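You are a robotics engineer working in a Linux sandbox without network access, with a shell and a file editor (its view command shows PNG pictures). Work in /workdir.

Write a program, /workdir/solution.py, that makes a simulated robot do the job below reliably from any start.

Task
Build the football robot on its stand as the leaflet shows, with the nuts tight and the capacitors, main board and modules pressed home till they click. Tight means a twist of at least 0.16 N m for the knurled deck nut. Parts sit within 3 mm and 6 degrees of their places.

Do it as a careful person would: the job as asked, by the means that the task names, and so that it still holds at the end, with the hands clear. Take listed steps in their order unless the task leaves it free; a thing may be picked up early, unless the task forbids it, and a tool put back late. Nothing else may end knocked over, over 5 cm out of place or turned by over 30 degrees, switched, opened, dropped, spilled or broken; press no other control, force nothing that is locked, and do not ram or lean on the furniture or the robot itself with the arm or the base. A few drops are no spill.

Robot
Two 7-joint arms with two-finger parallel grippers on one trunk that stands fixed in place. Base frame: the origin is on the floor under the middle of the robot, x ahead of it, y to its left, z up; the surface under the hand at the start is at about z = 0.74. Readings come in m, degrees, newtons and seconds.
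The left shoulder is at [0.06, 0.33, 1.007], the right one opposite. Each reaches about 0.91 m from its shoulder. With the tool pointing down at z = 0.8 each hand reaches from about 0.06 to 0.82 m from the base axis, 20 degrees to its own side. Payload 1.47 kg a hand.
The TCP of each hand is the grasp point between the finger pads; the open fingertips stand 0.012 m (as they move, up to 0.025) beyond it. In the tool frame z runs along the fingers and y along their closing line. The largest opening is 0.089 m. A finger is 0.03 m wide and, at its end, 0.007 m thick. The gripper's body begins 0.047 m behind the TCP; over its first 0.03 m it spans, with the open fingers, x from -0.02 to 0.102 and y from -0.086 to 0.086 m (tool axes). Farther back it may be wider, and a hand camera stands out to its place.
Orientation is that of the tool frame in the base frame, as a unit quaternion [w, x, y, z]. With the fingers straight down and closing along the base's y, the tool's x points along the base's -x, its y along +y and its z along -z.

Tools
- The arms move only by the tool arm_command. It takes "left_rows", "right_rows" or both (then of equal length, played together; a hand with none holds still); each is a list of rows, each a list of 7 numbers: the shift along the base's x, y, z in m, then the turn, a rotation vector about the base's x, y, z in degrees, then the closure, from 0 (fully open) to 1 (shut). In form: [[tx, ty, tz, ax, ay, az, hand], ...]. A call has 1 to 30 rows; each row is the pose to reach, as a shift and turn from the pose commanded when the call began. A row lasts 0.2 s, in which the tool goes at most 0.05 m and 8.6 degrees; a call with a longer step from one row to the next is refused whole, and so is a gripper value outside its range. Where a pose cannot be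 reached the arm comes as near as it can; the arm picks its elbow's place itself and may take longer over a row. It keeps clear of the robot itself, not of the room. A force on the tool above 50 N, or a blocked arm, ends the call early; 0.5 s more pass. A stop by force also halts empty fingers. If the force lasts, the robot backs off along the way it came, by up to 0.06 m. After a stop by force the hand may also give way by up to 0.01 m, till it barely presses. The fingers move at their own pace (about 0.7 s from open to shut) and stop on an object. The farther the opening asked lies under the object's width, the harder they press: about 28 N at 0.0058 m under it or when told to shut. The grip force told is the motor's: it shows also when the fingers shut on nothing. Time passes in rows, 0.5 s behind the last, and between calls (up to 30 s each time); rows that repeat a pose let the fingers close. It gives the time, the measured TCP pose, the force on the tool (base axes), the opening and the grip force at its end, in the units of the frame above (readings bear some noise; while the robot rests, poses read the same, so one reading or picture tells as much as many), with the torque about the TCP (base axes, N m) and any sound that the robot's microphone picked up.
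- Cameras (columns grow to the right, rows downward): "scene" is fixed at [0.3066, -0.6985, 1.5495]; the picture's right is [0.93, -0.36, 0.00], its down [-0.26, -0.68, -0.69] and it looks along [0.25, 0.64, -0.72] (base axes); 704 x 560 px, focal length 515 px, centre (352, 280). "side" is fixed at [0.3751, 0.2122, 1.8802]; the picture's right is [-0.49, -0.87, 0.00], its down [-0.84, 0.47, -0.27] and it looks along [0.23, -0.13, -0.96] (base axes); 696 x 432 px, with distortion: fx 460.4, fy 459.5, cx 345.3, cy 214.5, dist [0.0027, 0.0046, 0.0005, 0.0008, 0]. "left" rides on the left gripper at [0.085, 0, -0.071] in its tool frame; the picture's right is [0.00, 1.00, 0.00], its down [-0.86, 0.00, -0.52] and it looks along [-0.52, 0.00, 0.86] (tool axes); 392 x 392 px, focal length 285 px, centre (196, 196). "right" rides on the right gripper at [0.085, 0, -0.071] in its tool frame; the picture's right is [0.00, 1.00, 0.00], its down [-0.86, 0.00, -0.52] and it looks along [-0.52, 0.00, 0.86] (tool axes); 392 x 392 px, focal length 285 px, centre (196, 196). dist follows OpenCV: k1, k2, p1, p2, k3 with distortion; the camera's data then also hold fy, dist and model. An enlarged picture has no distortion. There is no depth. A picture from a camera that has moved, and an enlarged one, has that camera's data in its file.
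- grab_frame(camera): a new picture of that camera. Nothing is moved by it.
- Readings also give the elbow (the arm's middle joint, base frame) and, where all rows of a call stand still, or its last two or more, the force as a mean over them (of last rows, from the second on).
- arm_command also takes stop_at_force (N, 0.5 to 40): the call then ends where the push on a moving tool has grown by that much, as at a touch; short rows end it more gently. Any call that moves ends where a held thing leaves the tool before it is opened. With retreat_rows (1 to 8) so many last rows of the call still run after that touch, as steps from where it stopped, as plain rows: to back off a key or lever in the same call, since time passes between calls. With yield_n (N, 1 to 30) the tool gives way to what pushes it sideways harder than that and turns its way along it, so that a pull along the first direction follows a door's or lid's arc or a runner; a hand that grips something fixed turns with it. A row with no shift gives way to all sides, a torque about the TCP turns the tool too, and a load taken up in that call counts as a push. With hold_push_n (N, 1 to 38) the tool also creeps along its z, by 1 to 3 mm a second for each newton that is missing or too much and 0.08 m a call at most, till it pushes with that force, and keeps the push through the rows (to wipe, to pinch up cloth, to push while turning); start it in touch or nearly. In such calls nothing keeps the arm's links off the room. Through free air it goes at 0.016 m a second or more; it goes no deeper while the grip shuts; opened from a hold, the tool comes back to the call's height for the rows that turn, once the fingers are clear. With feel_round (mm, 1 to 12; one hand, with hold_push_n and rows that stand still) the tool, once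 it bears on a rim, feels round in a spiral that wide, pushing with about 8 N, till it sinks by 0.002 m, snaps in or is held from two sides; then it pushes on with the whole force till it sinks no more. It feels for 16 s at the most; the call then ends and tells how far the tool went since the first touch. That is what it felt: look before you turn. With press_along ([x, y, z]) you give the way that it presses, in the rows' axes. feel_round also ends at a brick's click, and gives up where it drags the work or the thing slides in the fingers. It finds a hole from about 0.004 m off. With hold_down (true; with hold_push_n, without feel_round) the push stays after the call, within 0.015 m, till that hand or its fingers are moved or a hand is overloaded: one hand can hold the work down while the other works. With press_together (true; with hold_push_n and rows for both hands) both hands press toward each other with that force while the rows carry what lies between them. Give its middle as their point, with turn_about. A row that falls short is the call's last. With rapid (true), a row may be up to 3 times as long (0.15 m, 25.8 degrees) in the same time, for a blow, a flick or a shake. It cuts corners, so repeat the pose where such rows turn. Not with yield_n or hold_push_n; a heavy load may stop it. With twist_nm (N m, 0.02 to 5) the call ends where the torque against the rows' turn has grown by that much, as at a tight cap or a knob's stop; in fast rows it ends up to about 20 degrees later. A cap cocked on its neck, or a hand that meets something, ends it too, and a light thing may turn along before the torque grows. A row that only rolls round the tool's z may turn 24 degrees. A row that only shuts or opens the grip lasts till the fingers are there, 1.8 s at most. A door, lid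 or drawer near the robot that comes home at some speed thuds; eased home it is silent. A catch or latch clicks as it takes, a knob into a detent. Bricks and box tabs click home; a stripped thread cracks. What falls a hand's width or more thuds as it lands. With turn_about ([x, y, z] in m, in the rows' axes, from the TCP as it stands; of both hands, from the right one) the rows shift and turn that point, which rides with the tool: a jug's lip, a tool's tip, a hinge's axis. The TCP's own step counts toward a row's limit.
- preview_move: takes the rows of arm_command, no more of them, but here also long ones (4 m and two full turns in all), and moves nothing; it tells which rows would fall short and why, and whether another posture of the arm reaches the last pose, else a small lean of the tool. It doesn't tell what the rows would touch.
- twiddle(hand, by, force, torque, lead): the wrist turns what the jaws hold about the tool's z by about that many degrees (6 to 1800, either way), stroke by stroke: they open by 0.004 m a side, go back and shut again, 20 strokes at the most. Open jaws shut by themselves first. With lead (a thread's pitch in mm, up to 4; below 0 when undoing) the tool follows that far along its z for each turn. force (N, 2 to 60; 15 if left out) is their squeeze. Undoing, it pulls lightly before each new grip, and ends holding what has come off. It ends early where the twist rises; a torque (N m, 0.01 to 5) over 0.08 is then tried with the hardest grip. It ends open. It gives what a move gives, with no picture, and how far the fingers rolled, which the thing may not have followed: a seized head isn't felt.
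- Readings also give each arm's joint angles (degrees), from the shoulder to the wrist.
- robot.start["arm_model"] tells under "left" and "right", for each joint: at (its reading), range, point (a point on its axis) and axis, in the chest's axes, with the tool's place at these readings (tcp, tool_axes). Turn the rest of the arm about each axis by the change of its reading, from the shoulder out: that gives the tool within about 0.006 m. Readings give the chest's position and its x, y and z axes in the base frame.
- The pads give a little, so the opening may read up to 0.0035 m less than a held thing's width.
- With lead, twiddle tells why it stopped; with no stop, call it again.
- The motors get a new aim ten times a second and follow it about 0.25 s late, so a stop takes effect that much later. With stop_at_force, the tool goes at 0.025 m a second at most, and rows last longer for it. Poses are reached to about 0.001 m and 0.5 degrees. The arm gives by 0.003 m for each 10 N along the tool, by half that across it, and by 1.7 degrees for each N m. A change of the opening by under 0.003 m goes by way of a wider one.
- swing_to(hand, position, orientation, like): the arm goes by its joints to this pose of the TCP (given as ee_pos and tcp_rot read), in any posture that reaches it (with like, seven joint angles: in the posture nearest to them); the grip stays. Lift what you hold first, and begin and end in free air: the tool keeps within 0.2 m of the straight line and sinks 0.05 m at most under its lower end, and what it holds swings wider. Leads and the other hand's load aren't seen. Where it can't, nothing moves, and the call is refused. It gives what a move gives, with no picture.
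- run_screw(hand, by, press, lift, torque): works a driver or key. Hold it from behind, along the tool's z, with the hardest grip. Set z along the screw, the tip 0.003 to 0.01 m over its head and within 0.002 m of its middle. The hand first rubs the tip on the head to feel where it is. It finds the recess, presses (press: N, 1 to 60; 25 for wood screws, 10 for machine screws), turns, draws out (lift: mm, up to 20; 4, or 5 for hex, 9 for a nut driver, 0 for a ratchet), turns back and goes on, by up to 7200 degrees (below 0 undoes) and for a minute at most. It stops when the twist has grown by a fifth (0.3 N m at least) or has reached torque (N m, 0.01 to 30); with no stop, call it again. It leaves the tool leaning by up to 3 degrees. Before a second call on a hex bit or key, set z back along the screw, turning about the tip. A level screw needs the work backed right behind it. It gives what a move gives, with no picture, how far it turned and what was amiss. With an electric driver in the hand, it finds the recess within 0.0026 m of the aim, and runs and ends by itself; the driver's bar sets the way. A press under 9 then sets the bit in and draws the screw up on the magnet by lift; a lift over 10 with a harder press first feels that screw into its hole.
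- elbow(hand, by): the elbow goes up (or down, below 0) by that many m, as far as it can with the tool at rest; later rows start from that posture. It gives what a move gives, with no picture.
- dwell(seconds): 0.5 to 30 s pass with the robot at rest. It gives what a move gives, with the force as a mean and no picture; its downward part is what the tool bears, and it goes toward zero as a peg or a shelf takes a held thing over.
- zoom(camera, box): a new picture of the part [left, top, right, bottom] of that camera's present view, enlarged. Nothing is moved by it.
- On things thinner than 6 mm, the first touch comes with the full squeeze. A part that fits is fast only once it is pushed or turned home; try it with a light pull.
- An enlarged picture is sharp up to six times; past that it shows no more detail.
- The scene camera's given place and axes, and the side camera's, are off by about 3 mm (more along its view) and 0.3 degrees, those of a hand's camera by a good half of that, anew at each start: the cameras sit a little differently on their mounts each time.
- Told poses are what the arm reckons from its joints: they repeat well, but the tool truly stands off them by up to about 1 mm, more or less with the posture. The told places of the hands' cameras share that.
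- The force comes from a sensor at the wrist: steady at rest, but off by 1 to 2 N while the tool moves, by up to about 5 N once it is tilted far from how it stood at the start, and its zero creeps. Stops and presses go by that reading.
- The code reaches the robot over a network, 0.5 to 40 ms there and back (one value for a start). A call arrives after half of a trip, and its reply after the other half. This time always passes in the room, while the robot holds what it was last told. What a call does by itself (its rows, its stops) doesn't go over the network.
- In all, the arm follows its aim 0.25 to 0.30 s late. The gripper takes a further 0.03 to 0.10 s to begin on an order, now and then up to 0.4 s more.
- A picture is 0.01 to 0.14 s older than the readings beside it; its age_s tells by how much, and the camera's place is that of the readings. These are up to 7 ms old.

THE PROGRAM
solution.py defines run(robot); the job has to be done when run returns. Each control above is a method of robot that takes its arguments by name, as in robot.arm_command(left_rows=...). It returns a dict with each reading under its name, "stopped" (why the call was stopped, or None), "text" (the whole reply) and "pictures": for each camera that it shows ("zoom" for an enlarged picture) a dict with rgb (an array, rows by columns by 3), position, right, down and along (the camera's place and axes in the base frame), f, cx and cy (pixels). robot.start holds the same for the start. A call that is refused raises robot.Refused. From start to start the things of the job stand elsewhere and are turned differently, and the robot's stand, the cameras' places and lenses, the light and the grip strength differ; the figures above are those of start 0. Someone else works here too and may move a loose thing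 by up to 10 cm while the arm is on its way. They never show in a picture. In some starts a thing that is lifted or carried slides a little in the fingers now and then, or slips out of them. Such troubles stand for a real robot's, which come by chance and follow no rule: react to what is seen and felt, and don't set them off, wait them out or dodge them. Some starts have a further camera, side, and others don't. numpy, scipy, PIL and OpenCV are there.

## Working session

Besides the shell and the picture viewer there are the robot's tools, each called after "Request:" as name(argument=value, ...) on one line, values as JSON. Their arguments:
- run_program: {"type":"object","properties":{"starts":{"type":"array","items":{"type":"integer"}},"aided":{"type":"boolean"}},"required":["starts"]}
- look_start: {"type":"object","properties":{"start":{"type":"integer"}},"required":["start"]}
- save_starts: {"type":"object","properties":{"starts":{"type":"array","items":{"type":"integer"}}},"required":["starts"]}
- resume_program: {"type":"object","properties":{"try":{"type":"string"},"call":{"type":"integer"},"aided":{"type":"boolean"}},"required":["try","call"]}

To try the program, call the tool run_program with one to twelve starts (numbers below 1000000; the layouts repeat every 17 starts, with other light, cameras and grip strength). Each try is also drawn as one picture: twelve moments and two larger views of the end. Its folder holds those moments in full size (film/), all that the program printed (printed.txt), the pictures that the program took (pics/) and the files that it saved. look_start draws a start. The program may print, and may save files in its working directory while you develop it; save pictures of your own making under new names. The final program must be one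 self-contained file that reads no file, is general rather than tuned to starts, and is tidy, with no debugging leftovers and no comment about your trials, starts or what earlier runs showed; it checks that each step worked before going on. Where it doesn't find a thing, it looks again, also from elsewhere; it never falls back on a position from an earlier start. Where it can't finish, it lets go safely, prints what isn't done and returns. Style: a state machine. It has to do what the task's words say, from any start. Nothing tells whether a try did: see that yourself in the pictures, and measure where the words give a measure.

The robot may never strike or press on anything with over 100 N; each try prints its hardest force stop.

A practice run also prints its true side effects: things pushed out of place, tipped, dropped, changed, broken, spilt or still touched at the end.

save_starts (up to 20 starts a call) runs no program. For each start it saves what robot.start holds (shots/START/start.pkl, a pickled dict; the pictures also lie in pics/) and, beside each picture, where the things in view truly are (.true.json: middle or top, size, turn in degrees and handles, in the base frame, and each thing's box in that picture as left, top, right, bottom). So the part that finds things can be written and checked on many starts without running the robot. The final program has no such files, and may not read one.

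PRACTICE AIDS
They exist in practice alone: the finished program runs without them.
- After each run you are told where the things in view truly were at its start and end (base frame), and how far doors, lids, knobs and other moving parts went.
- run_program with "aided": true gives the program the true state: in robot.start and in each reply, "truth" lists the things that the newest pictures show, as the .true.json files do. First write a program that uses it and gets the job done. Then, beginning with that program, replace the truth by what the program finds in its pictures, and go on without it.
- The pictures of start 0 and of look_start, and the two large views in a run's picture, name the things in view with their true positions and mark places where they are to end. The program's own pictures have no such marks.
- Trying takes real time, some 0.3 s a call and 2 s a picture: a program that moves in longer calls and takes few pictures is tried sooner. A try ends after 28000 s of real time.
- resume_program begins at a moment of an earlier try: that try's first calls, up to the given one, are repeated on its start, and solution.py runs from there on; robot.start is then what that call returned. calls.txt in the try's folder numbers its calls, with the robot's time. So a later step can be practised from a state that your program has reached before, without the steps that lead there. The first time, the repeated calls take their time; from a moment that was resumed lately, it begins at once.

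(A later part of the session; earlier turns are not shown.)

```bash
cd /workdir && cat src/30_vision.py
```

```text
# ---------------------------------------------------------------- pictures and edge fitting

class Picture:
    """A picture, the pose of the camera that took it, and the shapes that stand in its view."""

    def __init__(self, rgb, focus, centre, camera, blockers=()):
        self.rgb, self.f, self.centre = rgb, focus, np.array(centre) - 0.5
        self.pose, self.blockers = camera, blockers

    def smooth(self):
        return cv2.GaussianBlur(self.rgb.astype(np.float32), (0, 0), 0.8)

    def hues(self):
        return hue_maps(self.rgb, self.smooth, table_colour(self.rgb, self.shows_table((330, 880, -600, 600))))

    def shows_table(self, area):
        """Which pixels look toward this area (x0, x1, y0, y1) of the table."""
        rays, eye = self.rays(np.indices(self.rgb.shape[1::-1]).T), self.pose[:3, 3]
        x, y, _ = (eye + rays * (TABLE - eye[2]) / np.minimum(rays[..., 2:], -1e-3)).transpose(2, 0, 1)
        return (x > area[0]) & (x < area[1]) & (y > area[2]) & (y < area[3])

    def covers(self, bodies):
        """For each paint that shows of these placed shapes, the pixels that it takes up."""
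        size, stride = self.rgb.shape[1::-1], 4
        rays = self.rays(np.indices(size).T[stride // 2::stride, stride // 2::stride])
        paints = first_hit(bodies, self.pose[:3, 3], rays.reshape(-1, 3))[1].reshape(rays.shape[:2])
        return {PAINT_NAMES[paint]: cv2.dilate(cv2.resize(np.uint8(paints == paint), size), np.ones((9, 9), np.uint8)) > 0
                for paint in np.unique(paints[paints >= 0])}

    def project(self, points):
        """Pixels and depths of points in the base frame."""
        local = apply(inv(self.pose), points)
        depth = np.maximum(local[..., 2], 1.0)
        return self.centre + self.f * local[..., :2] / depth[..., None], depth

    def shows(self, pixels, margin=2):
        return ((pixels > margin) & (pixels < np.array(self.rgb.shape[1::-1]) - 1 - margin)).all(-1)

    def may_show(self, shape, T):
        centre, depth = self.project(apply(T, shape.middle))
        return depth < shape.radius or self.shows(centre, -1.3 * shape.radius * self.f / depth)

    def shows_whole(self, shape, T):
        pixels = self.project(apply(T, shape.corners))[0]
        return self.shows(pixels).mean() > 0.7

    def rays(self, pixels):
        flat = (np.asarray(pixels, float) - self.centre) / self.f
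        return unit(np.concatenate([flat, np.ones_like(flat[..., :1])], -1)) @ self.pose[:3, :3].T


def first_hit(bodies, eye, rays):
    """Distance, paint and solid (of the first body only, else -1) where rays meet placed shapes."""
    far, paint, solid = np.full(len(rays), np.inf), np.full(len(rays), -1), np.full(len(rays), -1)
    for k, (shape, T) in enumerate(bodies):
        to_middle = apply(T, shape.middle) - eye
        near = np.flatnonzero(np.linalg.norm(np.cross(rays, to_middle), axis=1) < shape.radius)
        if len(near):
            hit, which = shape.cast(apply(inv(T), eye), rays[near] @ T[:3, :3])
            closer = hit < far[near] - 0.01
            near, which = near[closer], which[closer]
            far[near], paint[near], solid[near] = hit[closer], shape.paints[which], -1 if k else which
    return far, paint, solid


class Outline:
    """The edges of a placed shape that one picture should show, and the contrast across them."""

    def __init__(self, picture, shape, T, others=()):
        self.picture, self.shape = picture, shape
        rows, owner = shape.edges
        self.index = np.flatnonzero(picture.shows(picture.project(apply(T, rows[:, :3]))[0], 4))
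        points, out, facing = self.locate(T)
        self.index, points, out = self.index[facing > 0], points[facing > 0], out[facing > 0]
        facing, eye = facing[facing > 0], picture.pose[:3, 3]
        bodies = [(shape, T), *others, *picture.blockers]
        far = np.linalg.norm(points - eye, axis=1)
        _, inner, solid = first_hit(bodies, eye, unit(points - 0.35 * out - eye))
        behind, outer, _ = first_hit(bodies, eye, unit(points + 0.5 * out - eye))
        keep = (solid == owner[self.index]) & (behind > far - 1.5) & (outer != PAINT_NAMES.index("finger"))
        keep &= (inner != outer) | (facing == 2) | (behind > far + 3)
        self.index, inner, outer = self.index[keep], inner[keep], outer[keep]
        contrast = PAINT_RGB[outer] - PAINT_RGB[inner]
        self.signed = np.linalg.norm(contrast, axis=1) > 45
        self.signed &= ~(SHINY[inner] & ~VIVID[outer]) & ~(SHINY[outer] & ~VIVID[inner])
        self.contrast = unit(contrast)
        self.weight = np.where(inner == outer, 0.3, np.where(self.signed, 1.0, 0.6))

    def locate(self, T):
        """Edge points, outward directions across the view, and how many of their two faces show."""
        rows = self.shape.edges[0][self.index]
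        centre, tangent, n1, n2 = rows[:, :3], rows[:, 3:6], rows[:, 6:9], rows[:, 9:12]
        view = unit(apply(inv(T), self.picture.pose[:3, 3]) - centre)
        out = np.cross(tangent, view)
        sideways = np.linalg.norm(out, axis=1) > 0.25
        out = unit(out) * np.where(np.sum(out * (n1 + n2), 1) < 0, -1, 1)[:, None]
        facing = (np.sum(n1 * view, 1) > 0.03).astype(int) + (np.sum(n2 * view, 1) > 0.03) + ~n1.any(1)
        points = centre + rows[:, 12:] * np.where(facing[:, None] == 2, unit(n1 + n2), out)
        return apply(T, points), out @ T[:3, :3].T, facing * sideways

    def profiles(self, T, reach):
        """Edge points, their directions, offsets along those, and the edge strength (0 to 1) at each."""
        points, out, _ = self.locate(T)
        pixels, depth = self.picture.project(points)
        across = self.picture.project(points + out)[0] - pixels
        self.grain = np.median(depth) / self.picture.f
        grain = max(self.grain, reach / 22)
        count = int(np.ceil(max(reach, 2.5 * grain) / grain * 1.5))
        offsets = np.arange(-count - 2, count + 3) * grain / 1.5
        along = unit(across[:, ::-1] * [1, -1]) * 0.3 * self.shape.step * np.linalg.norm(across, axis=1)[:, None]
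        lines = pixels[:, None] + offsets[:, None] * across[:, None]
        colours = sum(cv2.remap(self.picture.smooth, (lines + k * along[:, None]).astype(np.float32), None,
                                cv2.INTER_LINEAR, borderMode=cv2.BORDER_REPLICATE) for k in (-1, 0, 1)) / 3
        change = colours[:, 3:-1] - colours[:, 1:-3] + 0.5 * (colours[:, 4:] - colours[:, :-4])
        strength = np.where(self.signed[:, None], np.maximum(np.sum(change * self.contrast[:, None], 2), 0),
                            np.linalg.norm(change, axis=2))
        strength = np.maximum(strength - 6, 0)
        return points, out, offsets[2:-2], strength / (strength + 25)

    def match(self, T, reach):
        """Edge points, their directions, how far off the picture's edges lie, and a weight for each."""
        points, out, offsets, strength = self.profiles(T, reach)
        left, mid, right = strength[:, :-2], strength[:, 1:-1], strength[:, 2:]
        worth = mid * ((mid > left) & (mid >= right)) / (1 + (1.5 * offsets[1:-1] / offsets[-1]) ** 2)
        pick = np.arange(len(points)), worth.argmax(1)
        fine = 0.5 * (left - right)[pick] / np.minimum((left - 2 * mid + right)[pick], -1e-6)
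        found = offsets[1:-1][pick[1]] + np.clip(fine, -0.5, 0.5) * (offsets[1] - offsets[0])
        return points, out, found, self.weight * mid[pick] * (worth[pick] > 0)


def outlines(pictures, shape, T, others):
    found = [Outline(picture, shape, T, others) for picture in pictures if picture.may_show(shape, T)]
    return [o for o in found if len(o.index) >= 4]


def levers(points, out, T):
    """How each edge point moves along its direction under a nudge of T."""
    return np.c_[out, np.radians(np.cross(points - T[:3, 3], out))]


def best_step(tables, prior, sigma, rng):
    """The nudge that lays most edge points on edges, sought at random over the spread sigma."""
    step, width = np.zeros(6), np.array(sigma, float)
    total = sum(weight.sum() for *_, weight in tables)
    for count in (1500, 400, 300):
        steps = step + np.r_[[np.zeros(6)], rng.normal(size=(count, 6)) * width]
        worth = -0.004 * total * np.sum(((steps + prior) / sigma) ** 2, 1)
        for lever, offsets, strength, weight in tables:
            column = ((steps @ lever.T - offsets[0]) / (offsets[1] - offsets[0])).round().astype(int)
            worth += strength[np.arange(len(lever)), np.clip(column, 0, len(offsets) - 1)] @ weight
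        step, width = steps[worth.argmax()], width * 0.35
    return step


def refine(shape, T, pictures, sigma, others=(), axes=np.eye(4), capture=True):
    """Fit a placed shape to the edges in pictures.

    sigma: how far T may be off, as three shifts and three turns about the shape's middle in the given axes.
    Returns the pose and the share of its edges that the pictures bear out.
    """
    sigma, rng = np.array(sigma, float), np.random.default_rng(0)
    start = pivot = pose(apply(T, shape.middle), axes[:3, :3])
    to_shape, into_axes = inv(pivot) @ T, np.kron(np.eye(2), axes[:3, :3])
    wide = np.clip(2 * max(sigma[:3].max(), np.radians(sigma[3:].max()) * shape.radius * 0.7), 1.5, 7)
    seen = outlines(pictures, shape, T, others)
    if seen and capture:
        tables = []
        for outline in seen:
            points, out, offsets, strength = outline.profiles(T, wide)
            strength = ndimage.gaussian_filter1d(strength, max(wide / 12 / (offsets[1] - offsets[0]), 0.3))
            strength[:, [0, -1]] = 0
            few = slice(None, None, 1 + len(points) // 400)
            tables.append((levers(points, out, pivot)[few] @ into_axes, offsets, strength[few], outline.weight[few]))
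        pivot = nudge(pivot, into_axes @ best_step(tables, 0, sigma, rng))
    for turn_number, reach in enumerate((wide / 3, wide / 4, wide / 6, 0.8, 0.7, 0.7)):
        reach, T = max(reach, 0.7), pivot @ to_shape
        if turn_number in (0, 3):
            seen = outlines(pictures, shape, T, others)
        normal, pull = np.diag(sigma ** -2), -(offset(pivot, start) @ into_axes) / sigma ** 2
        for outline in seen:
            points, out, found, weight = outline.match(T, reach)
            weight = weight * (1 + (found / max(0.35 * reach, outline.grain)) ** 2) ** -2 / (0.4 + outline.grain) ** 2
            lever = levers(points, out, pivot) @ into_axes
            normal, pull = normal + lever.T @ (lever * weight[:, None]), pull + lever.T @ (weight * found)
        pivot = nudge(pivot, into_axes @ np.linalg.solve(normal, pull))
    return pivot @ to_shape, support(seen, pivot @ to_shape)


def support(seen, T):
    """The share of outlines that lies on edges of the pictures."""
    borne = expected = 0.0
    for outline in seen:
        _, _, found, weight = outline.match(T, 0.7)
        borne += weight @ (np.abs(found) < 0.3 + outline.grain)
        expected += outline.weight.sum()
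    return borne / (expected + 3)


# ---------------------------------------------------------------- search by colour

def sphere_points(count):
    z = spread(-1, 1, 2 / count)
    a = np.arange(len(z)) * np.pi * (3 - np.sqrt(5))
    return np.c_[np.sqrt(1 - z * z) * np.cos(a), np.sqrt(1 - z * z) * np.sin(a), z]


VIEW_DIRECTIONS = sphere_points(150)
SIDES_UP = np.array([T[:3, :3] for T in (np.eye(4), turn(Y, -90), turn(X, 180), turn(Y, 90), turn(X, 90), turn(X, -90))])


@functools.lru_cache(None)
def looks(shape):
    """Blurred hue patterns of a shape from every direction: per level of detail the blur, points and hues."""
    size, pitch, distance = 60, shape.radius / 25, 20 * shape.radius
    pixels, levels = np.indices((size, size)).T, {4: [], 2: []}
    for direction in VIEW_DIRECTIONS:
        eye = shape.middle + distance * direction
        camera = Picture(pixels, distance / pitch, (size / 2, size / 2), pose(eye) @ swing(Z, -direction))
        rays = camera.rays(pixels)
        far, paint, _ = first_hit([(shape, np.eye(4))], eye, rays.reshape(-1, 3))
        hit = np.isfinite(far).reshape(size, size)
        outside, nearest = ndimage.distance_transform_edt(~hit, return_indices=True)
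        points = eye + rays * np.minimum(far, 2 * distance).reshape(size, size)[tuple(nearest)][..., None]
        hues = PAINT_HUES[paint].reshape(size, size, -1)
        outline = Outline(camera, shape, np.eye(4))
        u, v = camera.project(outline.locate(np.eye(4))[0])[0].round().astype(int).T
        np.add.at(hues[..., EDGE], (v, u), 0.65 * outline.weight * shape.step / pitch)
        for stride, rows in levels.items():
            keep = np.zeros_like(hit)
            keep[stride // 2::stride, stride // 2::stride] = True
            keep &= outside <= 1.5 * stride
            blurred = np.dstack([blur_hue(hues[..., hue], hue, 0.6 * stride) for hue in HUES])
            rows.append(np.c_[points[keep], blurred[keep], keep[keep]])
    padded = {stride: np.array([np.pad(r, ((0, max(map(len, rows)) - len(r)), (0, 0))) for r in rows], np.float32)
              for stride, rows in levels.items()}
    return [(0.6 * stride * pitch, rows) for stride, rows in padded.items()]


class Evidence:
    """The hue maps of some pictures and what each is worth, less what is already accounted for."""

    def __init__(self, pictures, known=(), wary=True):
        self.pictures, self.wary = list(pictures), wary
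        clear = [~np.any([np.zeros(p.rgb.shape[:2]), *p.covers(p.blockers).values()], 0)[..., None] for p in pictures]
        self.hues = [p.hues * mask for p, mask in zip(pictures, clear)]
        self.worth = [np.ones_like(p.hues) * mask for p, mask in zip(pictures, clear)]
        self.account_for(known)

    def discount(self, k, mask, hues):
        for hue in hues:
            self.hues[k][rows, columns, hue] = 0
            self.worth[k][rows, columns, hue] = np.minimum(self.worth[k][rows, columns, hue], 0.3)

    def account_for(self, bodies):
        """Discount the hues of known things; if wary, also all that bare metal and wood may look like."""
        self.blurred = {}
        for k, picture in enumerate(self.pictures):
            for paint, cover in picture.covers([body for body in bodies if picture.may_show(*body)]).items():
                _, hues, spill = PAINTS[paint]
                self.discount(k, cover, {*hues, GREY})
                if self.wary or paint not in ("metal", "plate", "wood"):
                    self.discount(k, cover, spill)
                    self.discount(k, cover & ~ndimage.binary_erosion(cover, iterations=7) if paint == "wood" else cover, [EDGE])

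    def keep_to(self, area):
        """Discount what lies beside this area (x0, x1, y0, y1) of the table."""
        self.blurred = {}
        for k, picture in enumerate(self.pictures):
            self.discount(k, ~picture.shows_table(area), HUES[:EDGE])

    def read(self, k, pixels, blur, hues):
        """These hues and their worth at pixels of one picture, blurred by that many pixels."""
        key = k, int(round(2 * np.log2(max(blur, 0.7)))), *hues
        if key not in self.blurred:
            blur = 2 ** (key[1] / 2)
            shrink, layers = max(1, int(blur / 1.5)), []
            for maps, hue in itertools.product((self.hues, self.worth), hues):
                small = cv2.resize(maps[k][..., hue], None, fx=1 / shrink, fy=1 / shrink, interpolation=cv2.INTER_AREA)
                edges = maps is self.hues and hue == EDGE
                layers.append(np.pad(blur_hue(small * shrink if edges else small, edges * EDGE, blur / shrink), 1))
            self.blurred[key] = shrink, np.dstack(layers)
        shrink, small = self.blurred[key]
        cells = np.clip((pixels + 0.5) / shrink + 1, 0, np.array(small.shape[1::-1]) - 1).astype(np.int32)
        return np.split(small[cells[..., 1], cells[..., 0]], 2, -1)

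    def peaks(self, shape, area, heights, count):
        """Places within area (x0, x1, y0, y1) where the shape's hues stand out."""
        shares = looks(shape)[1][1][..., 3:-1].sum((0, 1)) * np.where(np.array(HUES) == EDGE, 0.6, 1)
        hues = np.flatnonzero(shares > 0.25 * shares.max())
        shares = shares[hues] / shares[hues].sum()
        size = min(shape.radius, 90)
        step = np.clip(size / 4, 4, 12)
        grid = np.stack(np.meshgrid(np.arange(*area[:2], step), np.arange(*area[2:], step), heights, indexing="ij"), -1)
        total, weight = np.zeros((2, *grid.shape[:3]))
        for k, picture in enumerate(self.pictures):
            pixels, depth = picture.project(grid)
            shown = picture.shows(pixels)
            if shown.any():
                seen, worth = self.read(k, pixels[shown], 0.35 * size * picture.f / np.median(depth[shown]), hues)
                total[shown] += np.exp(0.5 * np.log(seen + 1e-3) @ shares)
                weight[shown] += worth @ shares
        score = total / (weight + 0.7) - 0.0007 * (grid[..., 2] - heights[0])
        flat = score.max(2) + 1e-7 * grid[..., 0, :2] @ (1, 0.37)
        tops = np.argwhere((flat == ndimage.maximum_filter(flat, 2 * int(0.6 * size / step) + 1)) & (flat > 0.08))
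        tops = sorted(map(tuple, tops), key=lambda cell: -flat[cell])[:count]
        return [grid[cell][score[cell].argmax()] for cell in tops]

    def rate(self, shape, places, turns, level):
        """For many poses (middle, rotation): how much hue each explains, and how alike model and pictures are."""
        blur, rows = looks(shape)[level]
        used = np.flatnonzero(rows[..., 3:-1].any((0, 1)))
        rows = rows[..., [0, 1, 2, *(3 + used), -1]]
        cross, own, other = np.zeros((3, len(places)))
        for k, picture in enumerate(self.pictures):
            centre, depth = picture.project(np.median(places, 0))
            if not picture.shows(centre, -0.7 * shape.radius * picture.f / depth):
                continue
            eye = picture.pose
            view = rows[(np.einsum("hij,hi->hj", turns, eye[:3, 3] - places) @ VIEW_DIRECTIONS.T).argmax(1)]
            into = (eye[:3, :3].T @ turns).astype(np.float32)
            local = (view[..., :3] - shape.middle.astype(np.float32)) @ into.transpose(0, 2, 1)
            local += apply(inv(eye), places)[:, None].astype(np.float32)
            pixels = local[..., :2] * (picture.f / np.maximum(local[..., 2:], 1)) + picture.centre.astype(np.float32)
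            seen, worth = self.read(k, pixels, blur * picture.f / depth, used)
            model = view[..., 3:-1]
            cross += np.einsum("hnc,hnc->h", model, seen)
            own += np.einsum("hnc,hnc->h", model * model, worth)
            other += np.einsum("hnc,hnc->h", seen * view[..., -1:], seen)
        return 2 * cross - own, 2 * cross / (own + other + 0.5)

    def likeness(self, shape, T):
        return self.rate(shape, apply(T, shape.middle)[None], T[None, :3, :3], 1)[1][0]

    def search(self, kind, place, width, ground, rng, rounds=6):
        """The likeliest distinct poses of a kind of thing near a place on the ground, with the likeness of each."""
        shape, wobble, spin = kind.shape, kind.wobble, 0.0
        count = (260 if rounds > 1 else 100) * kind.sides * (3 if wobble else 1)
        side = np.arange(count) % kind.sides
        yaws = rng.uniform(*kind.yaws, (count, 1))
        turns = Rotation.from_euler("z", yaws, degrees=True).as_matrix() @ SIDES_UP[side]
        places = np.tile(np.array(place, float), (count, 1))
        resting = rng.random(count) < (0.6 if wobble else 1)
        for level, keep in ((0, 40), (0, 24), (0, 16), (1, 12), (1, 9), (1, 7))[:rounds]:
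            leans = rng.normal(size=(len(places), 3)) * [wobble, wobble, spin]
            turns = Rotation.from_rotvec(leans, degrees=True).as_matrix() @ turns
            places = places + rng.normal(size=places.shape) * width
            floor = ground - (turns[:, 2] @ (shape.corners - shape.middle).T).min(1) if kind.loose else shape.middle[2] + kind.level
            places[:, 2] = np.where(resting, floor, np.maximum(places[:, 2], floor))
            gain, likeness = self.rate(shape, places, turns, level)
            worth = gain + likeness * np.abs(gain).max() * 0.7
            worth -= 0.04 * np.abs(worth).max() * ~resting
            axes = turns[..., 2] if shape.round else turns.reshape(-1, 9) / np.sqrt(3)
            upright, chosen, twins = np.where(side == 0, worth, -np.inf).argmax(), [], np.zeros(len(places))
            while len(chosen) < keep and np.isfinite(worth.max()):
                chosen.append(worth.argmax())
                twins += axes @ axes[chosen[-1]] > 0.92
                worth[chosen[-1]] = worth[twins >= (1 if level else 3)] = -np.inf
            chosen += [upright] * (upright not in chosen)
            found = [(pose(places[k], turns[k]) @ shift(*-shape.middle), likeness[k]) for k in chosen]
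            if likeness[chosen].max() < 0.25 + 0.1 * level:
                return []
            again = np.repeat(chosen, 40 if level else 20)
            places, turns, resting, side = places[again], turns[again], resting[again], side[again]
            width, wobble, spin = width * 0.6, wobble * 0.65, spin * 0.6 if spin else 10.0
        return found
```

```bash
cd /workdir && cat src/35_finding.py && cat src/20_models.py
```

```text
# ---------------------------------------------------------------- finding the things on the table

@dataclasses.dataclass(frozen=True, eq=False)
class Kind:
    """What a kind of thing looks like and how it may lie."""
    name: str
    shape: Shape
    count: int = 1
    sides: int = 1          # how many of SIDES_UP it may rest on
    wobble: float = 0.0     # degrees that it may lean beyond that
    twins: tuple = ()       # moves about its middle that leave it looking much the same
    jolts: int = 0          # how often its fit is tried anew from poses round about
    yaws: tuple = (0, 360)
    loose: bool = True
    level: float = TABLE    # the height of a fixed thing's origin


HALF_TURN = (turn(Z, 180),)
FACING_US = (-115, -65)
KINDS = {kind.name: kind for kind in (
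    Kind("chassis", CHASSIS_ON_STAND, yaws=FACING_US, loose=False, level=TABLE + CHASSIS_TOP),
    Kind("leaflet", LEAFLET, twins=(shift(82), shift(-82)), jolts=5, yaws=FACING_US, loose=False),
    Kind("rail", RAIL, jolts=2, loose=False),
    Kind("rack", RACK, twins=HALF_TURN, jolts=2, loose=False),
    Kind("board", BOARD, sides=3, twins=HALF_TURN),
    Kind("dribbler", DRIBBLER, sides=6),
    Kind("solenoid", SOLENOID, sides=4, twins=HALF_TURN),
    Kind("deck", DECK),
    Kind("sleeve", SLEEVE, 3, sides=2),
    Kind("gyro", GYRO, sides=6),
    Kind("radio", RADIO, sides=6, twins=(turn(Z, 90),)),
    Kind("battery", BATTERY, sides=6, twins=HALF_TURN),
    Kind("drive", DRIVE, 4, sides=6, wobble=15),
    Kind("capacitor", CAPACITOR, 2, sides=3),
    Kind("nut", NUT, 3, sides=3))}
SURE, LIKELY, DOUBTFUL = 1.36, 1.2, 0.95


@dataclasses.dataclass(eq=False)
class Thing:
    kind: Kind
    pose: np.ndarray
    borne: float = 0.0      # the share of its edges that pictures bore out
    merit: float = 0.0      # that, and how well its colours matched
    seated: object = None   # the step of the leaflet that it has been fitted for

    @property
    def body(self):
        return self.kind.shape, self.pose

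    @property
    def middle(self):
        return apply(self.pose, self.kind.shape.middle)


def gap(shape, T, others, sparse=1):
    """About the least distance between a placed shape and the others; below zero where they overlap."""
    least = 50.0
    for other, S in others:
        between = inv(T) @ S
        if np.linalg.norm(apply(between, other.middle) - shape.middle) < shape.radius + other.radius + least:
            points = apply(between, other.cloud[::sparse])
            points = points[((points > shape.corners.min(0) - least) & (points < shape.corners.max(0) + least)).all(1)]
            least = min(least, shape.distance(points).min(initial=least))
    return least


def around(point, reach):
    return point[0] - reach, point[0] + reach, point[1] - reach, point[1] + reach


def within(point, area, margin=15):
    return area[0] - margin < point[0] < area[1] + margin and area[2] - margin < point[1] < area[3] + margin


def overlap(area, other):
    return [pick(a, b) for pick, a, b in zip((max, min, max, min), area, other)]


class Scene:
    """What is known of the things on the table."""

    def __init__(self):
        self.things, self.rng = [], np.random.default_rng(0)

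    def all(self, name):
        return [thing for thing in self.things if thing.kind.name == name]

    def bodies(self, but=None):
        return [thing.body for thing in self.things if thing is not but]

    def missing(self, kind):
        return kind.count - len(self.all(kind.name))

    @property
    def table(self):
        """The table's top as x0, x1, y0, y1; the stand is screwed to its middle."""
        x, y = self.all("chassis")[0].pose[:2, 3]
        return x - 240, x + 400, y - 645, y + 645

    def level(self, but=None):
        """A height over all that stands on the table, the leaflet aside."""
        tops = [apply(thing.pose, thing.kind.shape.corners)[:, 2].max() for thing in self.things
                if thing is not but and thing.kind.name != "leaflet"]
        return max(tops + [TABLE + 110])

    def ground(self, point):
        """The height of what is known to lie under a point."""
        firm = [thing.body for thing in self.things if thing.seated or not thing.kind.loose]
        far, _, _ = first_hit(firm, point + 15 * Z, -Z[None])
        return max(point[2] + 15 - far[0], TABLE)

    def fit(self, kind, poses, evidence, width):
        """The best fit to the edges in the pictures, from poses that may be off by about that width."""
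        lean, rise = (1 + kind.wobble / 2, width / (2 if kind.wobble else 5)) if kind.loose else (0.1, 0.3)
        sigma, middle = (width, width, rise, lean, lean, 5), pose(kind.shape.middle)

        def best(starts):
            fits = [Thing(kind, *refine(kind.shape, T, evidence.pictures, sigma, self.bodies())) for T in starts]
            return max((self.rated(thing, evidence) for thing in fits), key=lambda thing: thing.merit)

        thing = best(poses)
        jolts = self.rng.normal(size=(kind.jolts, 4, 6)) * (kind.shape.radius / 9, 8, 0, 0, 0, 3)
        for moves in filter(None, [kind.twins] + [[nudge(np.eye(4), jolt) for jolt in batch] for batch in jolts]):
            thing = max(thing, best([thing.pose @ middle @ move @ inv(middle) for move in moves]), key=lambda thing: thing.merit)
        return thing

    @staticmethod
    def rated(thing, evidence):
        usual = thing.pose[2, 2] > 0.9 or thing.kind.wobble > 0
        thing.merit = thing.borne + evidence.likeness(*thing.body) + 0.1 * usual
        return thing

    def candidates(self, kind, evidence, area, spare=0, heights=None):
        """The best fit of a kind of thing at each of the likeliest places within an area."""
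        shape, count, found = kind.shape, self.missing(kind) + spare, []
        width = np.clip(shape.radius / 4, 6, 50)
        if heights is None:
            heights = TABLE + max(shape.middle[2], 10) * np.array([0.6, 1, 1.4]) if kind.loose else kind.level + shape.middle[2:]

        def search(place, rounds):
            ground = self.ground(place)
            return evidence.search(kind, place, width, TABLE if kind.wobble and ground < TABLE + 15 else ground, self.rng, rounds)

        places = evidence.peaks(shape, area, heights, 10 + 2 * count)
        rough = [max((likeness for _, likeness in search(place, 1)), default=0) for place in places]
        searches = [search(places[k], 6) for k in np.argsort(rough)[::-1][:count + 2] if rough[k]]
        for guesses in sorted(filter(None, searches), key=lambda guesses: -guesses[0][1]):
            best = guesses[0][1]
            if best < 0.55 or sum(thing.merit > best + 0.5 for thing in found) >= count:
                break
            poses = [T for T, likeness in guesses if likeness > 0.8 * best][:6 if kind.wobble else 2]
            poses += [T for T, _ in guesses[len(poses):] if T[2, 2] > 0.9 and kind.sides > 1][:1]
            fit = self.fit(kind, poses, evidence, min(width / 3, 8))
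            if within(fit.middle, area):
                found = [thing for thing in found if not self.same(thing, fit) or thing.merit > fit.merit]
                found += [fit] * (not any(self.same(thing, fit) for thing in found))
        return found

    @staticmethod
    def same(one, other):
        return np.linalg.norm(one.middle - other.middle) < 0.6 * min(one.kind.shape.radius, other.kind.shape.radius)

    def accept(self, pool, least, evidence):
        """Take on the candidates of at least that merit which are still wanted and lie in no other thing."""
        for thing in sorted(pool, key=lambda thing: -thing.merit):
            if thing.merit >= least and self.missing(thing.kind) and not any(self.same(thing, t) for t in self.things):
                if self.rated(thing, evidence).merit >= least and gap(*thing.body, self.bodies(), 3) > -6:
                    self.things.append(thing)
                    evidence.account_for([thing.body])

    def find_fixtures(self, pictures):
        """Look for the fixed things that are missing or were not seen well."""
        self.things = [thing for thing in self.things if thing.kind.loose or thing.merit > SURE or thing.kind.name == "chassis"]
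        evidence = Evidence(pictures, self.bodies())

        def find(names, area):
            pool = []
            for least in (SURE, LIKELY, DOUBTFUL):
                kinds = [KINDS[name] for name in names if not self.all(name)]
                pool += [thing for kind in kinds for thing in self.candidates(kind, evidence, area, len(names) - 1)]
                self.accept(pool, least, evidence)

        find(["chassis"], (400, 800, -300, 300))
        if self.all("chassis"):
            near, far, _, _ = self.table
            evidence.keep_to((near, 3000, -1000, 1000))
            find(["leaflet"], (near + 400, far + 80, -300, 300))
            evidence.keep_to(self.table)
            find(["rack", "rail"], self.table)

    def tumbled(self, kind, evidence, area, poses):
        """Candidates for a thing that may have come to lie any way up, also on the robot that is being built."""
        on_stand = within(self.all("chassis")[0].middle, area, 110)
        heights = np.arange(TABLE + 8, TABLE + kind.shape.radius + 105 * on_stand, np.clip(kind.shape.radius / 2, 8, 16))
        level = self.candidates(kind, evidence, area, 1, heights)
        any_way = dataclasses.replace(kind, sides=6, wobble=22)
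        leaning = self.candidates(any_way, evidence, area, 1, heights) + [self.fit(any_way, [T], evidence, 2.5) for T in poses]
        leaning = [self.rated(Thing(kind, thing.pose, thing.borne), evidence) for thing in leaning]
        return level + [thing for thing in leaning
                        if not any(self.same(thing, other) and other.merit > thing.merit - 0.06 for other in level)]

    def take_in(self, pictures, area=None, fallen=None):
        """Check the loose things that these pictures show, and look within an area for the missing or the fallen kind."""
        area = overlap(area or self.table, self.table)
        shown = [thing for thing in self.things if thing.kind.loose and not thing.seated
                 and sum(p.shows_whole(*thing.body) for p in pictures) >= min(2, len(pictures))]
        self.things = [thing for thing in self.things if thing not in shown]
        evidence = Evidence(pictures, self.bodies(), wary=not fallen)
        evidence.keep_to(self.table)
        pool = [self.fit(thing.kind, [thing.pose], evidence, 2.5) for thing in shown]
        self.accept([thing for thing in pool if not thing.kind.wobble and thing.kind is not fallen], SURE, evidence)
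        if fallen and self.missing(fallen):
            pool += self.tumbled(fallen, evidence, area, [thing.pose for thing in shown if thing.kind is fallen])
        searched = {}
        for least in (SURE, LIKELY, DOUBTFUL):
            for kind in () if fallen else KINDS.values():
                if kind.loose and self.missing(kind) and searched.get(kind) != len(self.things):
                    searched[kind] = len(self.things)
                    pool += self.candidates(kind, evidence, area)
                    self.accept(pool, SURE, evidence)
            self.accept(pool, least, evidence)
# ---------------------------------------------------------------- the things of the job
# Each part is modelled as it sits in the finished robot: x to the right, y to the back, z up from its foot.

TABLE = 740.0
CHASSIS_TOP = 27.3
DECK_LEVEL, DECK_THICK, DECK_TOP = 58.0, 2.5, 60.5
POSTS, POST_HEIGHT = ((0, 25), (76, 10), (-76, 10)), 73.0
WHEELS = [turn(Z, a - 90) @ shift(58.15) for a in (136, -136, 59, -59)]


def ring(x, y):
    outer, inner = arc(14.9, 15, 375, 13), arc(11.9, 15, 375, 13)
    return [Solid([inner[k], outer[k], outer[k + 1], inner[k + 1]], 0, 8.2, "black", shift(x, y)) for k in range(12)]


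def chassis_solids():
    plate = [(44.7, -70), (79.5, -11), (72.9, 31.2), (28.2, 74.5)]
    solids = [Solid(plate + [(-x, y) for x, y in plate[::-1]], -3, 0, "metal")]
    solids += [Solid(np.r_[arc(87.5, a, b, 6), arc(74, b, a, 2)], -3, 0, "metal")
               for a, b in ((-9.5, 24.5), (68, 112), (155.5, 189.5))]
    solids += ring(34, 2) + ring(-34, 2)
    solids += fence(27.6, (-42.9, 8.9), 2.5, 6.8, "orange") + fence(37.2, (57.9, 79.1), 2.2, 16, "orange")
    solids += [rod(Z, (x, y, 0), 5.9, (0, POST_HEIGHT), "metal", 0.5) for x, y in POSTS]
    pins = [(32, -60, 0), (-32, -60, 0)] + [apply(T, (0, y, 0)) for T in WHEELS for y in (12, -12)]
    return solids + [rod(Z, pin, 4, (0, 7.2), "metal", 0.8) for pin in pins]


def drive_solids():
    solids = [box((-12, 14.7), 38, (0, 8), "metal"), box((12.1, 14.7), 38, (8, 56.1), "metal", 0.5),
              box((9.3, 12.1), 36.6, (17, 55), "green", 0.4), rod(X, (0, 0, 36), 35.6, (-7.9, 9.3), "black", 0.8),
              spot(-X, (-7.9, 0, 36), 12.6, "metal"), spot(X, (28.5, 0, 21.2), 5.5, "metal"),
              rod(X, (0, 0, 21.2), 37.5, (15.7, 19.7), "black"),
              rod(X, (0, 0, 21.2), 53.6, (19.7, 28.5), "metal", 0.5)]
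    solids += [spot(way * Z, (0, y, 4 + 4 * way), 4.9, "black") for y in (12, -12) for way in (1, -1)]
    roller = rod(Y, (24.1, 0, 23), 10.6, 2.8, "black", 1)
    return solids + [roller.moved(shift(z=21.2) @ turn(X, k * 360 / 21)) for k in range(21)]


def module_solids(wide, deep, paint):
    return [box(wide + 0.2, deep + 0.2, (0, 7), paint), box(wide, deep, (7, 16), paint, 0.6), patch(16, 6, 16, "white")]


def deck_solids():
    return [Solid(arc(87.5, -53.1, 233.1, 48), 0, DECK_THICK, "plate"), box(39.8, (-34.8, -20.9), (DECK_THICK, 13), "black"),
            patch(37.8, (57.6, 79.4), DECK_THICK, "table")] + [spot(Z, (x, y, DECK_THICK), 7.4, "table") for x, y in POSTS]


def battery_solids():
    def slab(xs, foot, proud, paint):
        side = [(9.25 + proud, foot), (9.25 + proud, 85.5), (5.2 + proud, 95.2 + proud)]
        return Solid(side + [(-y, z) for y, z in side[::-1]], *xs, paint, pose(rot=np.array([Y, Z, X]).T))

    return [slab((-16, 16), 0, 0, "black"), slab((8.4, 16.1), 82, 0.1, "teal"), box(34.4, 13.4, (26, 84.5), "metal"),
            box((-12, 8), (-9.35, -9.25), (5, 51.7), "white"), box(15.2, 8.4, (94, 101.3), "yellow", 0.5)] \
        + [solid for x in (3.5, -3.5) for solid in (rod(Z, (x, 0, 0), 6.8, (101.3, 109.3), "yellow"),
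                                                    spot(Z, (x, 0, 109.3), 3.7, "black"))]


CHASSIS = Shape(chassis_solids(), 2.5)
CHASSIS_ON_STAND = Shape(CHASSIS.solids + [box(210, 210, (-CHASSIS_TOP, 8 - CHASSIS_TOP), "wood", 1)], 2.5)
DRIVE = Shape(drive_solids())
DECK = Shape(deck_solids(), 3)
SOLENOID = Shape([box(26, 50, (0, 2), "metal", 0.4), box(26, (-25, -22.4), (0, 28), "metal", 1),
                  box(26, (22.4, 25), (0, 28), "metal", 1), rod(Y, (0, 0, 15.2), 25, 44.8, "orange"),
                  rod(Y, (0, 0, 15.2), 8, (-41.8, -25), "metal"), box(34, (-45, -41.8), (8, 20.2), "metal", 1)])
DRIBBLER = Shape([box(75.9, 16, (42.2, 54), "blue", 1.4), box((26, 38), 16, (0, 42.2), "blue", 0.3),
                  box((-38, -26), 16, (0, 42.2), "blue", 0.3), rod(X, (0, 0, 30.8), 12.8, 52, "orange"),
                  spot(Z, (32, 0, 54.3), 4.4, "metal"), spot(Z, (-32, 0, 54.3), 4.4, "metal")])
CAPACITOR = Shape([rod(Z, (0, 0, 0), 22, (0, 50), "black", 1.4), spot(Z, (0, 0, 50), 17.1, "metal"),
                   rod(Z, (0, 0, 0), 22.2, (29.7, 35.8), "yellow")], 1.5)
SLEEVE = Shape([rod(Z, (0, 0, 0), 12.9, (0, 58), "red", 0.5), spot(Z, (0, 0, 58), 6.8, "black"),
                spot(-Z, (0, 0, 0), 6.8, "black")], 1.5)
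NUT = Shape([rod(Z, (0, 0, 0), 22.5, (4.3, 14), "yellow"), rod(Z, (0, 0, 0), 12, (0, 4.3), "yellow"),
             spot(Z, (0, 0, 14), 6.4, "black"), spot(-Z, (0, 0, 0), 6.4, "black")], 1.5)
BOARD = Shape([box(99.9, 56, (11.8, 13.9), "green"), box(22.1, 22.1, (13.9, 30.2), "metal"),
               box((-39, -27), 17.9, (13.9, 19.5), "blue", 0.3), box((25.5, 40.5), 14.9, (13.9, 19.5), "red", 0.3),
               patch((19.9, 46.1), 32.2, 13.9, "white"), patch((-46.1, -19.9), 32.2, 13.9, "white"),
               box(72.9, (-23.5, -18.1), (13.9, 17.3), "black")]
              + [rod(Z, (x, y, 0), 5, (0, 11.8), "yellow") for x in (45, -45) for y in (23, -23)], 2.5)
GYRO = Shape(module_solids(22.8, 22.8, "red"), 1.5)
RADIO = Shape(module_solids(19.8, 25.8, "blue"), 1.5)
BATTERY = Shape(battery_solids(), 2)
RAIL = Shape([box(325, 50, (0, 11.5), "wood", 0.5)], 5)
RACK = Shape([box(250, 56, (0, 9), "wood", 0.5)] + placed(shift(82, 0, 9), fence(38, 23, 3, 16, "wood")), 5)
LEAFLET = Shape(placed(turn(X, 55.5), [box(420, (10, 312), (-3, 0), "paper"), patch((-200, 48), (287, 307), 0, "print")]
                       + [spot(Z, (82 * column, y, 0), 62, "print") for column in range(-2, 3) for y in (133, 225)]
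                       + [spot(Z, (x, 50, 0), size, "print") for x, size in ((-160, 45), (-40, 68), (119, 68))]), 8)


# ---------------------------------------------------------------- the hand

FULL_OPENING = 89.0
CAMERA_SIZE, CAMERA_FOCUS = 392, 285.0
HAND_CAMERA = pose((85, 0, -71), turn(Y, -31.13)[:3, :3] @ turn(Z, 90)[:3, :3])


def tip_depth(opening):
    """How far the fingertips stand beyond the TCP."""
    return np.sqrt(57 ** 2 - (opening / 2 - 8.5) ** 2) - 32.2


@functools.lru_cache(None)
def fingers(opening):
    """Both fingers with their links, in the tool frame."""
    y, z = opening / 2, tip_depth(opening)
    link = [(y + 3, z - 37), (y - 2, z - 72), (y + 25, z - 100), (y + 50 - y / 5, z - 64 - y / 3), (y + 17, z - 40)]
    one = [box(30, (y, y + 7), (z - 38, z), "finger"), box(17, (y + 7, y + 13), (z - 40, z - 8), "finger"),
           Solid(link, -14, 14, "finger", pose(rot=np.array([Y, Z, X]).T))]
    return Shape(one + placed(turn(Z, 180), one), 4)


def pads(opening):
    """The ends of both fingers, as the hand's camera sees them."""
    y, z = opening / 2, tip_depth(opening) - 1.2
    one = [box(30, (y, y + 7.5), (z - 34, z), "black", 0.8)]
    return Shape(one + placed(turn(Z, 180), one), 1)


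PALM = Shape([box(54, 102, (-110, -46), "finger"), box(76, 102, (-170, -110), "finger"),
              rod(Z, (0, 0, 0), 100, (-300, -170), "finger"), box((-57, -27), 34, (-124, -77), "finger")]
             + placed(HAND_CAMERA, [box(28, 26, (-27, 0), "finger"), box(14, (0, 80), (-21, -7), "finger")]), 6)
PALM_FRONT = Shape(PALM.solids[:1])
```

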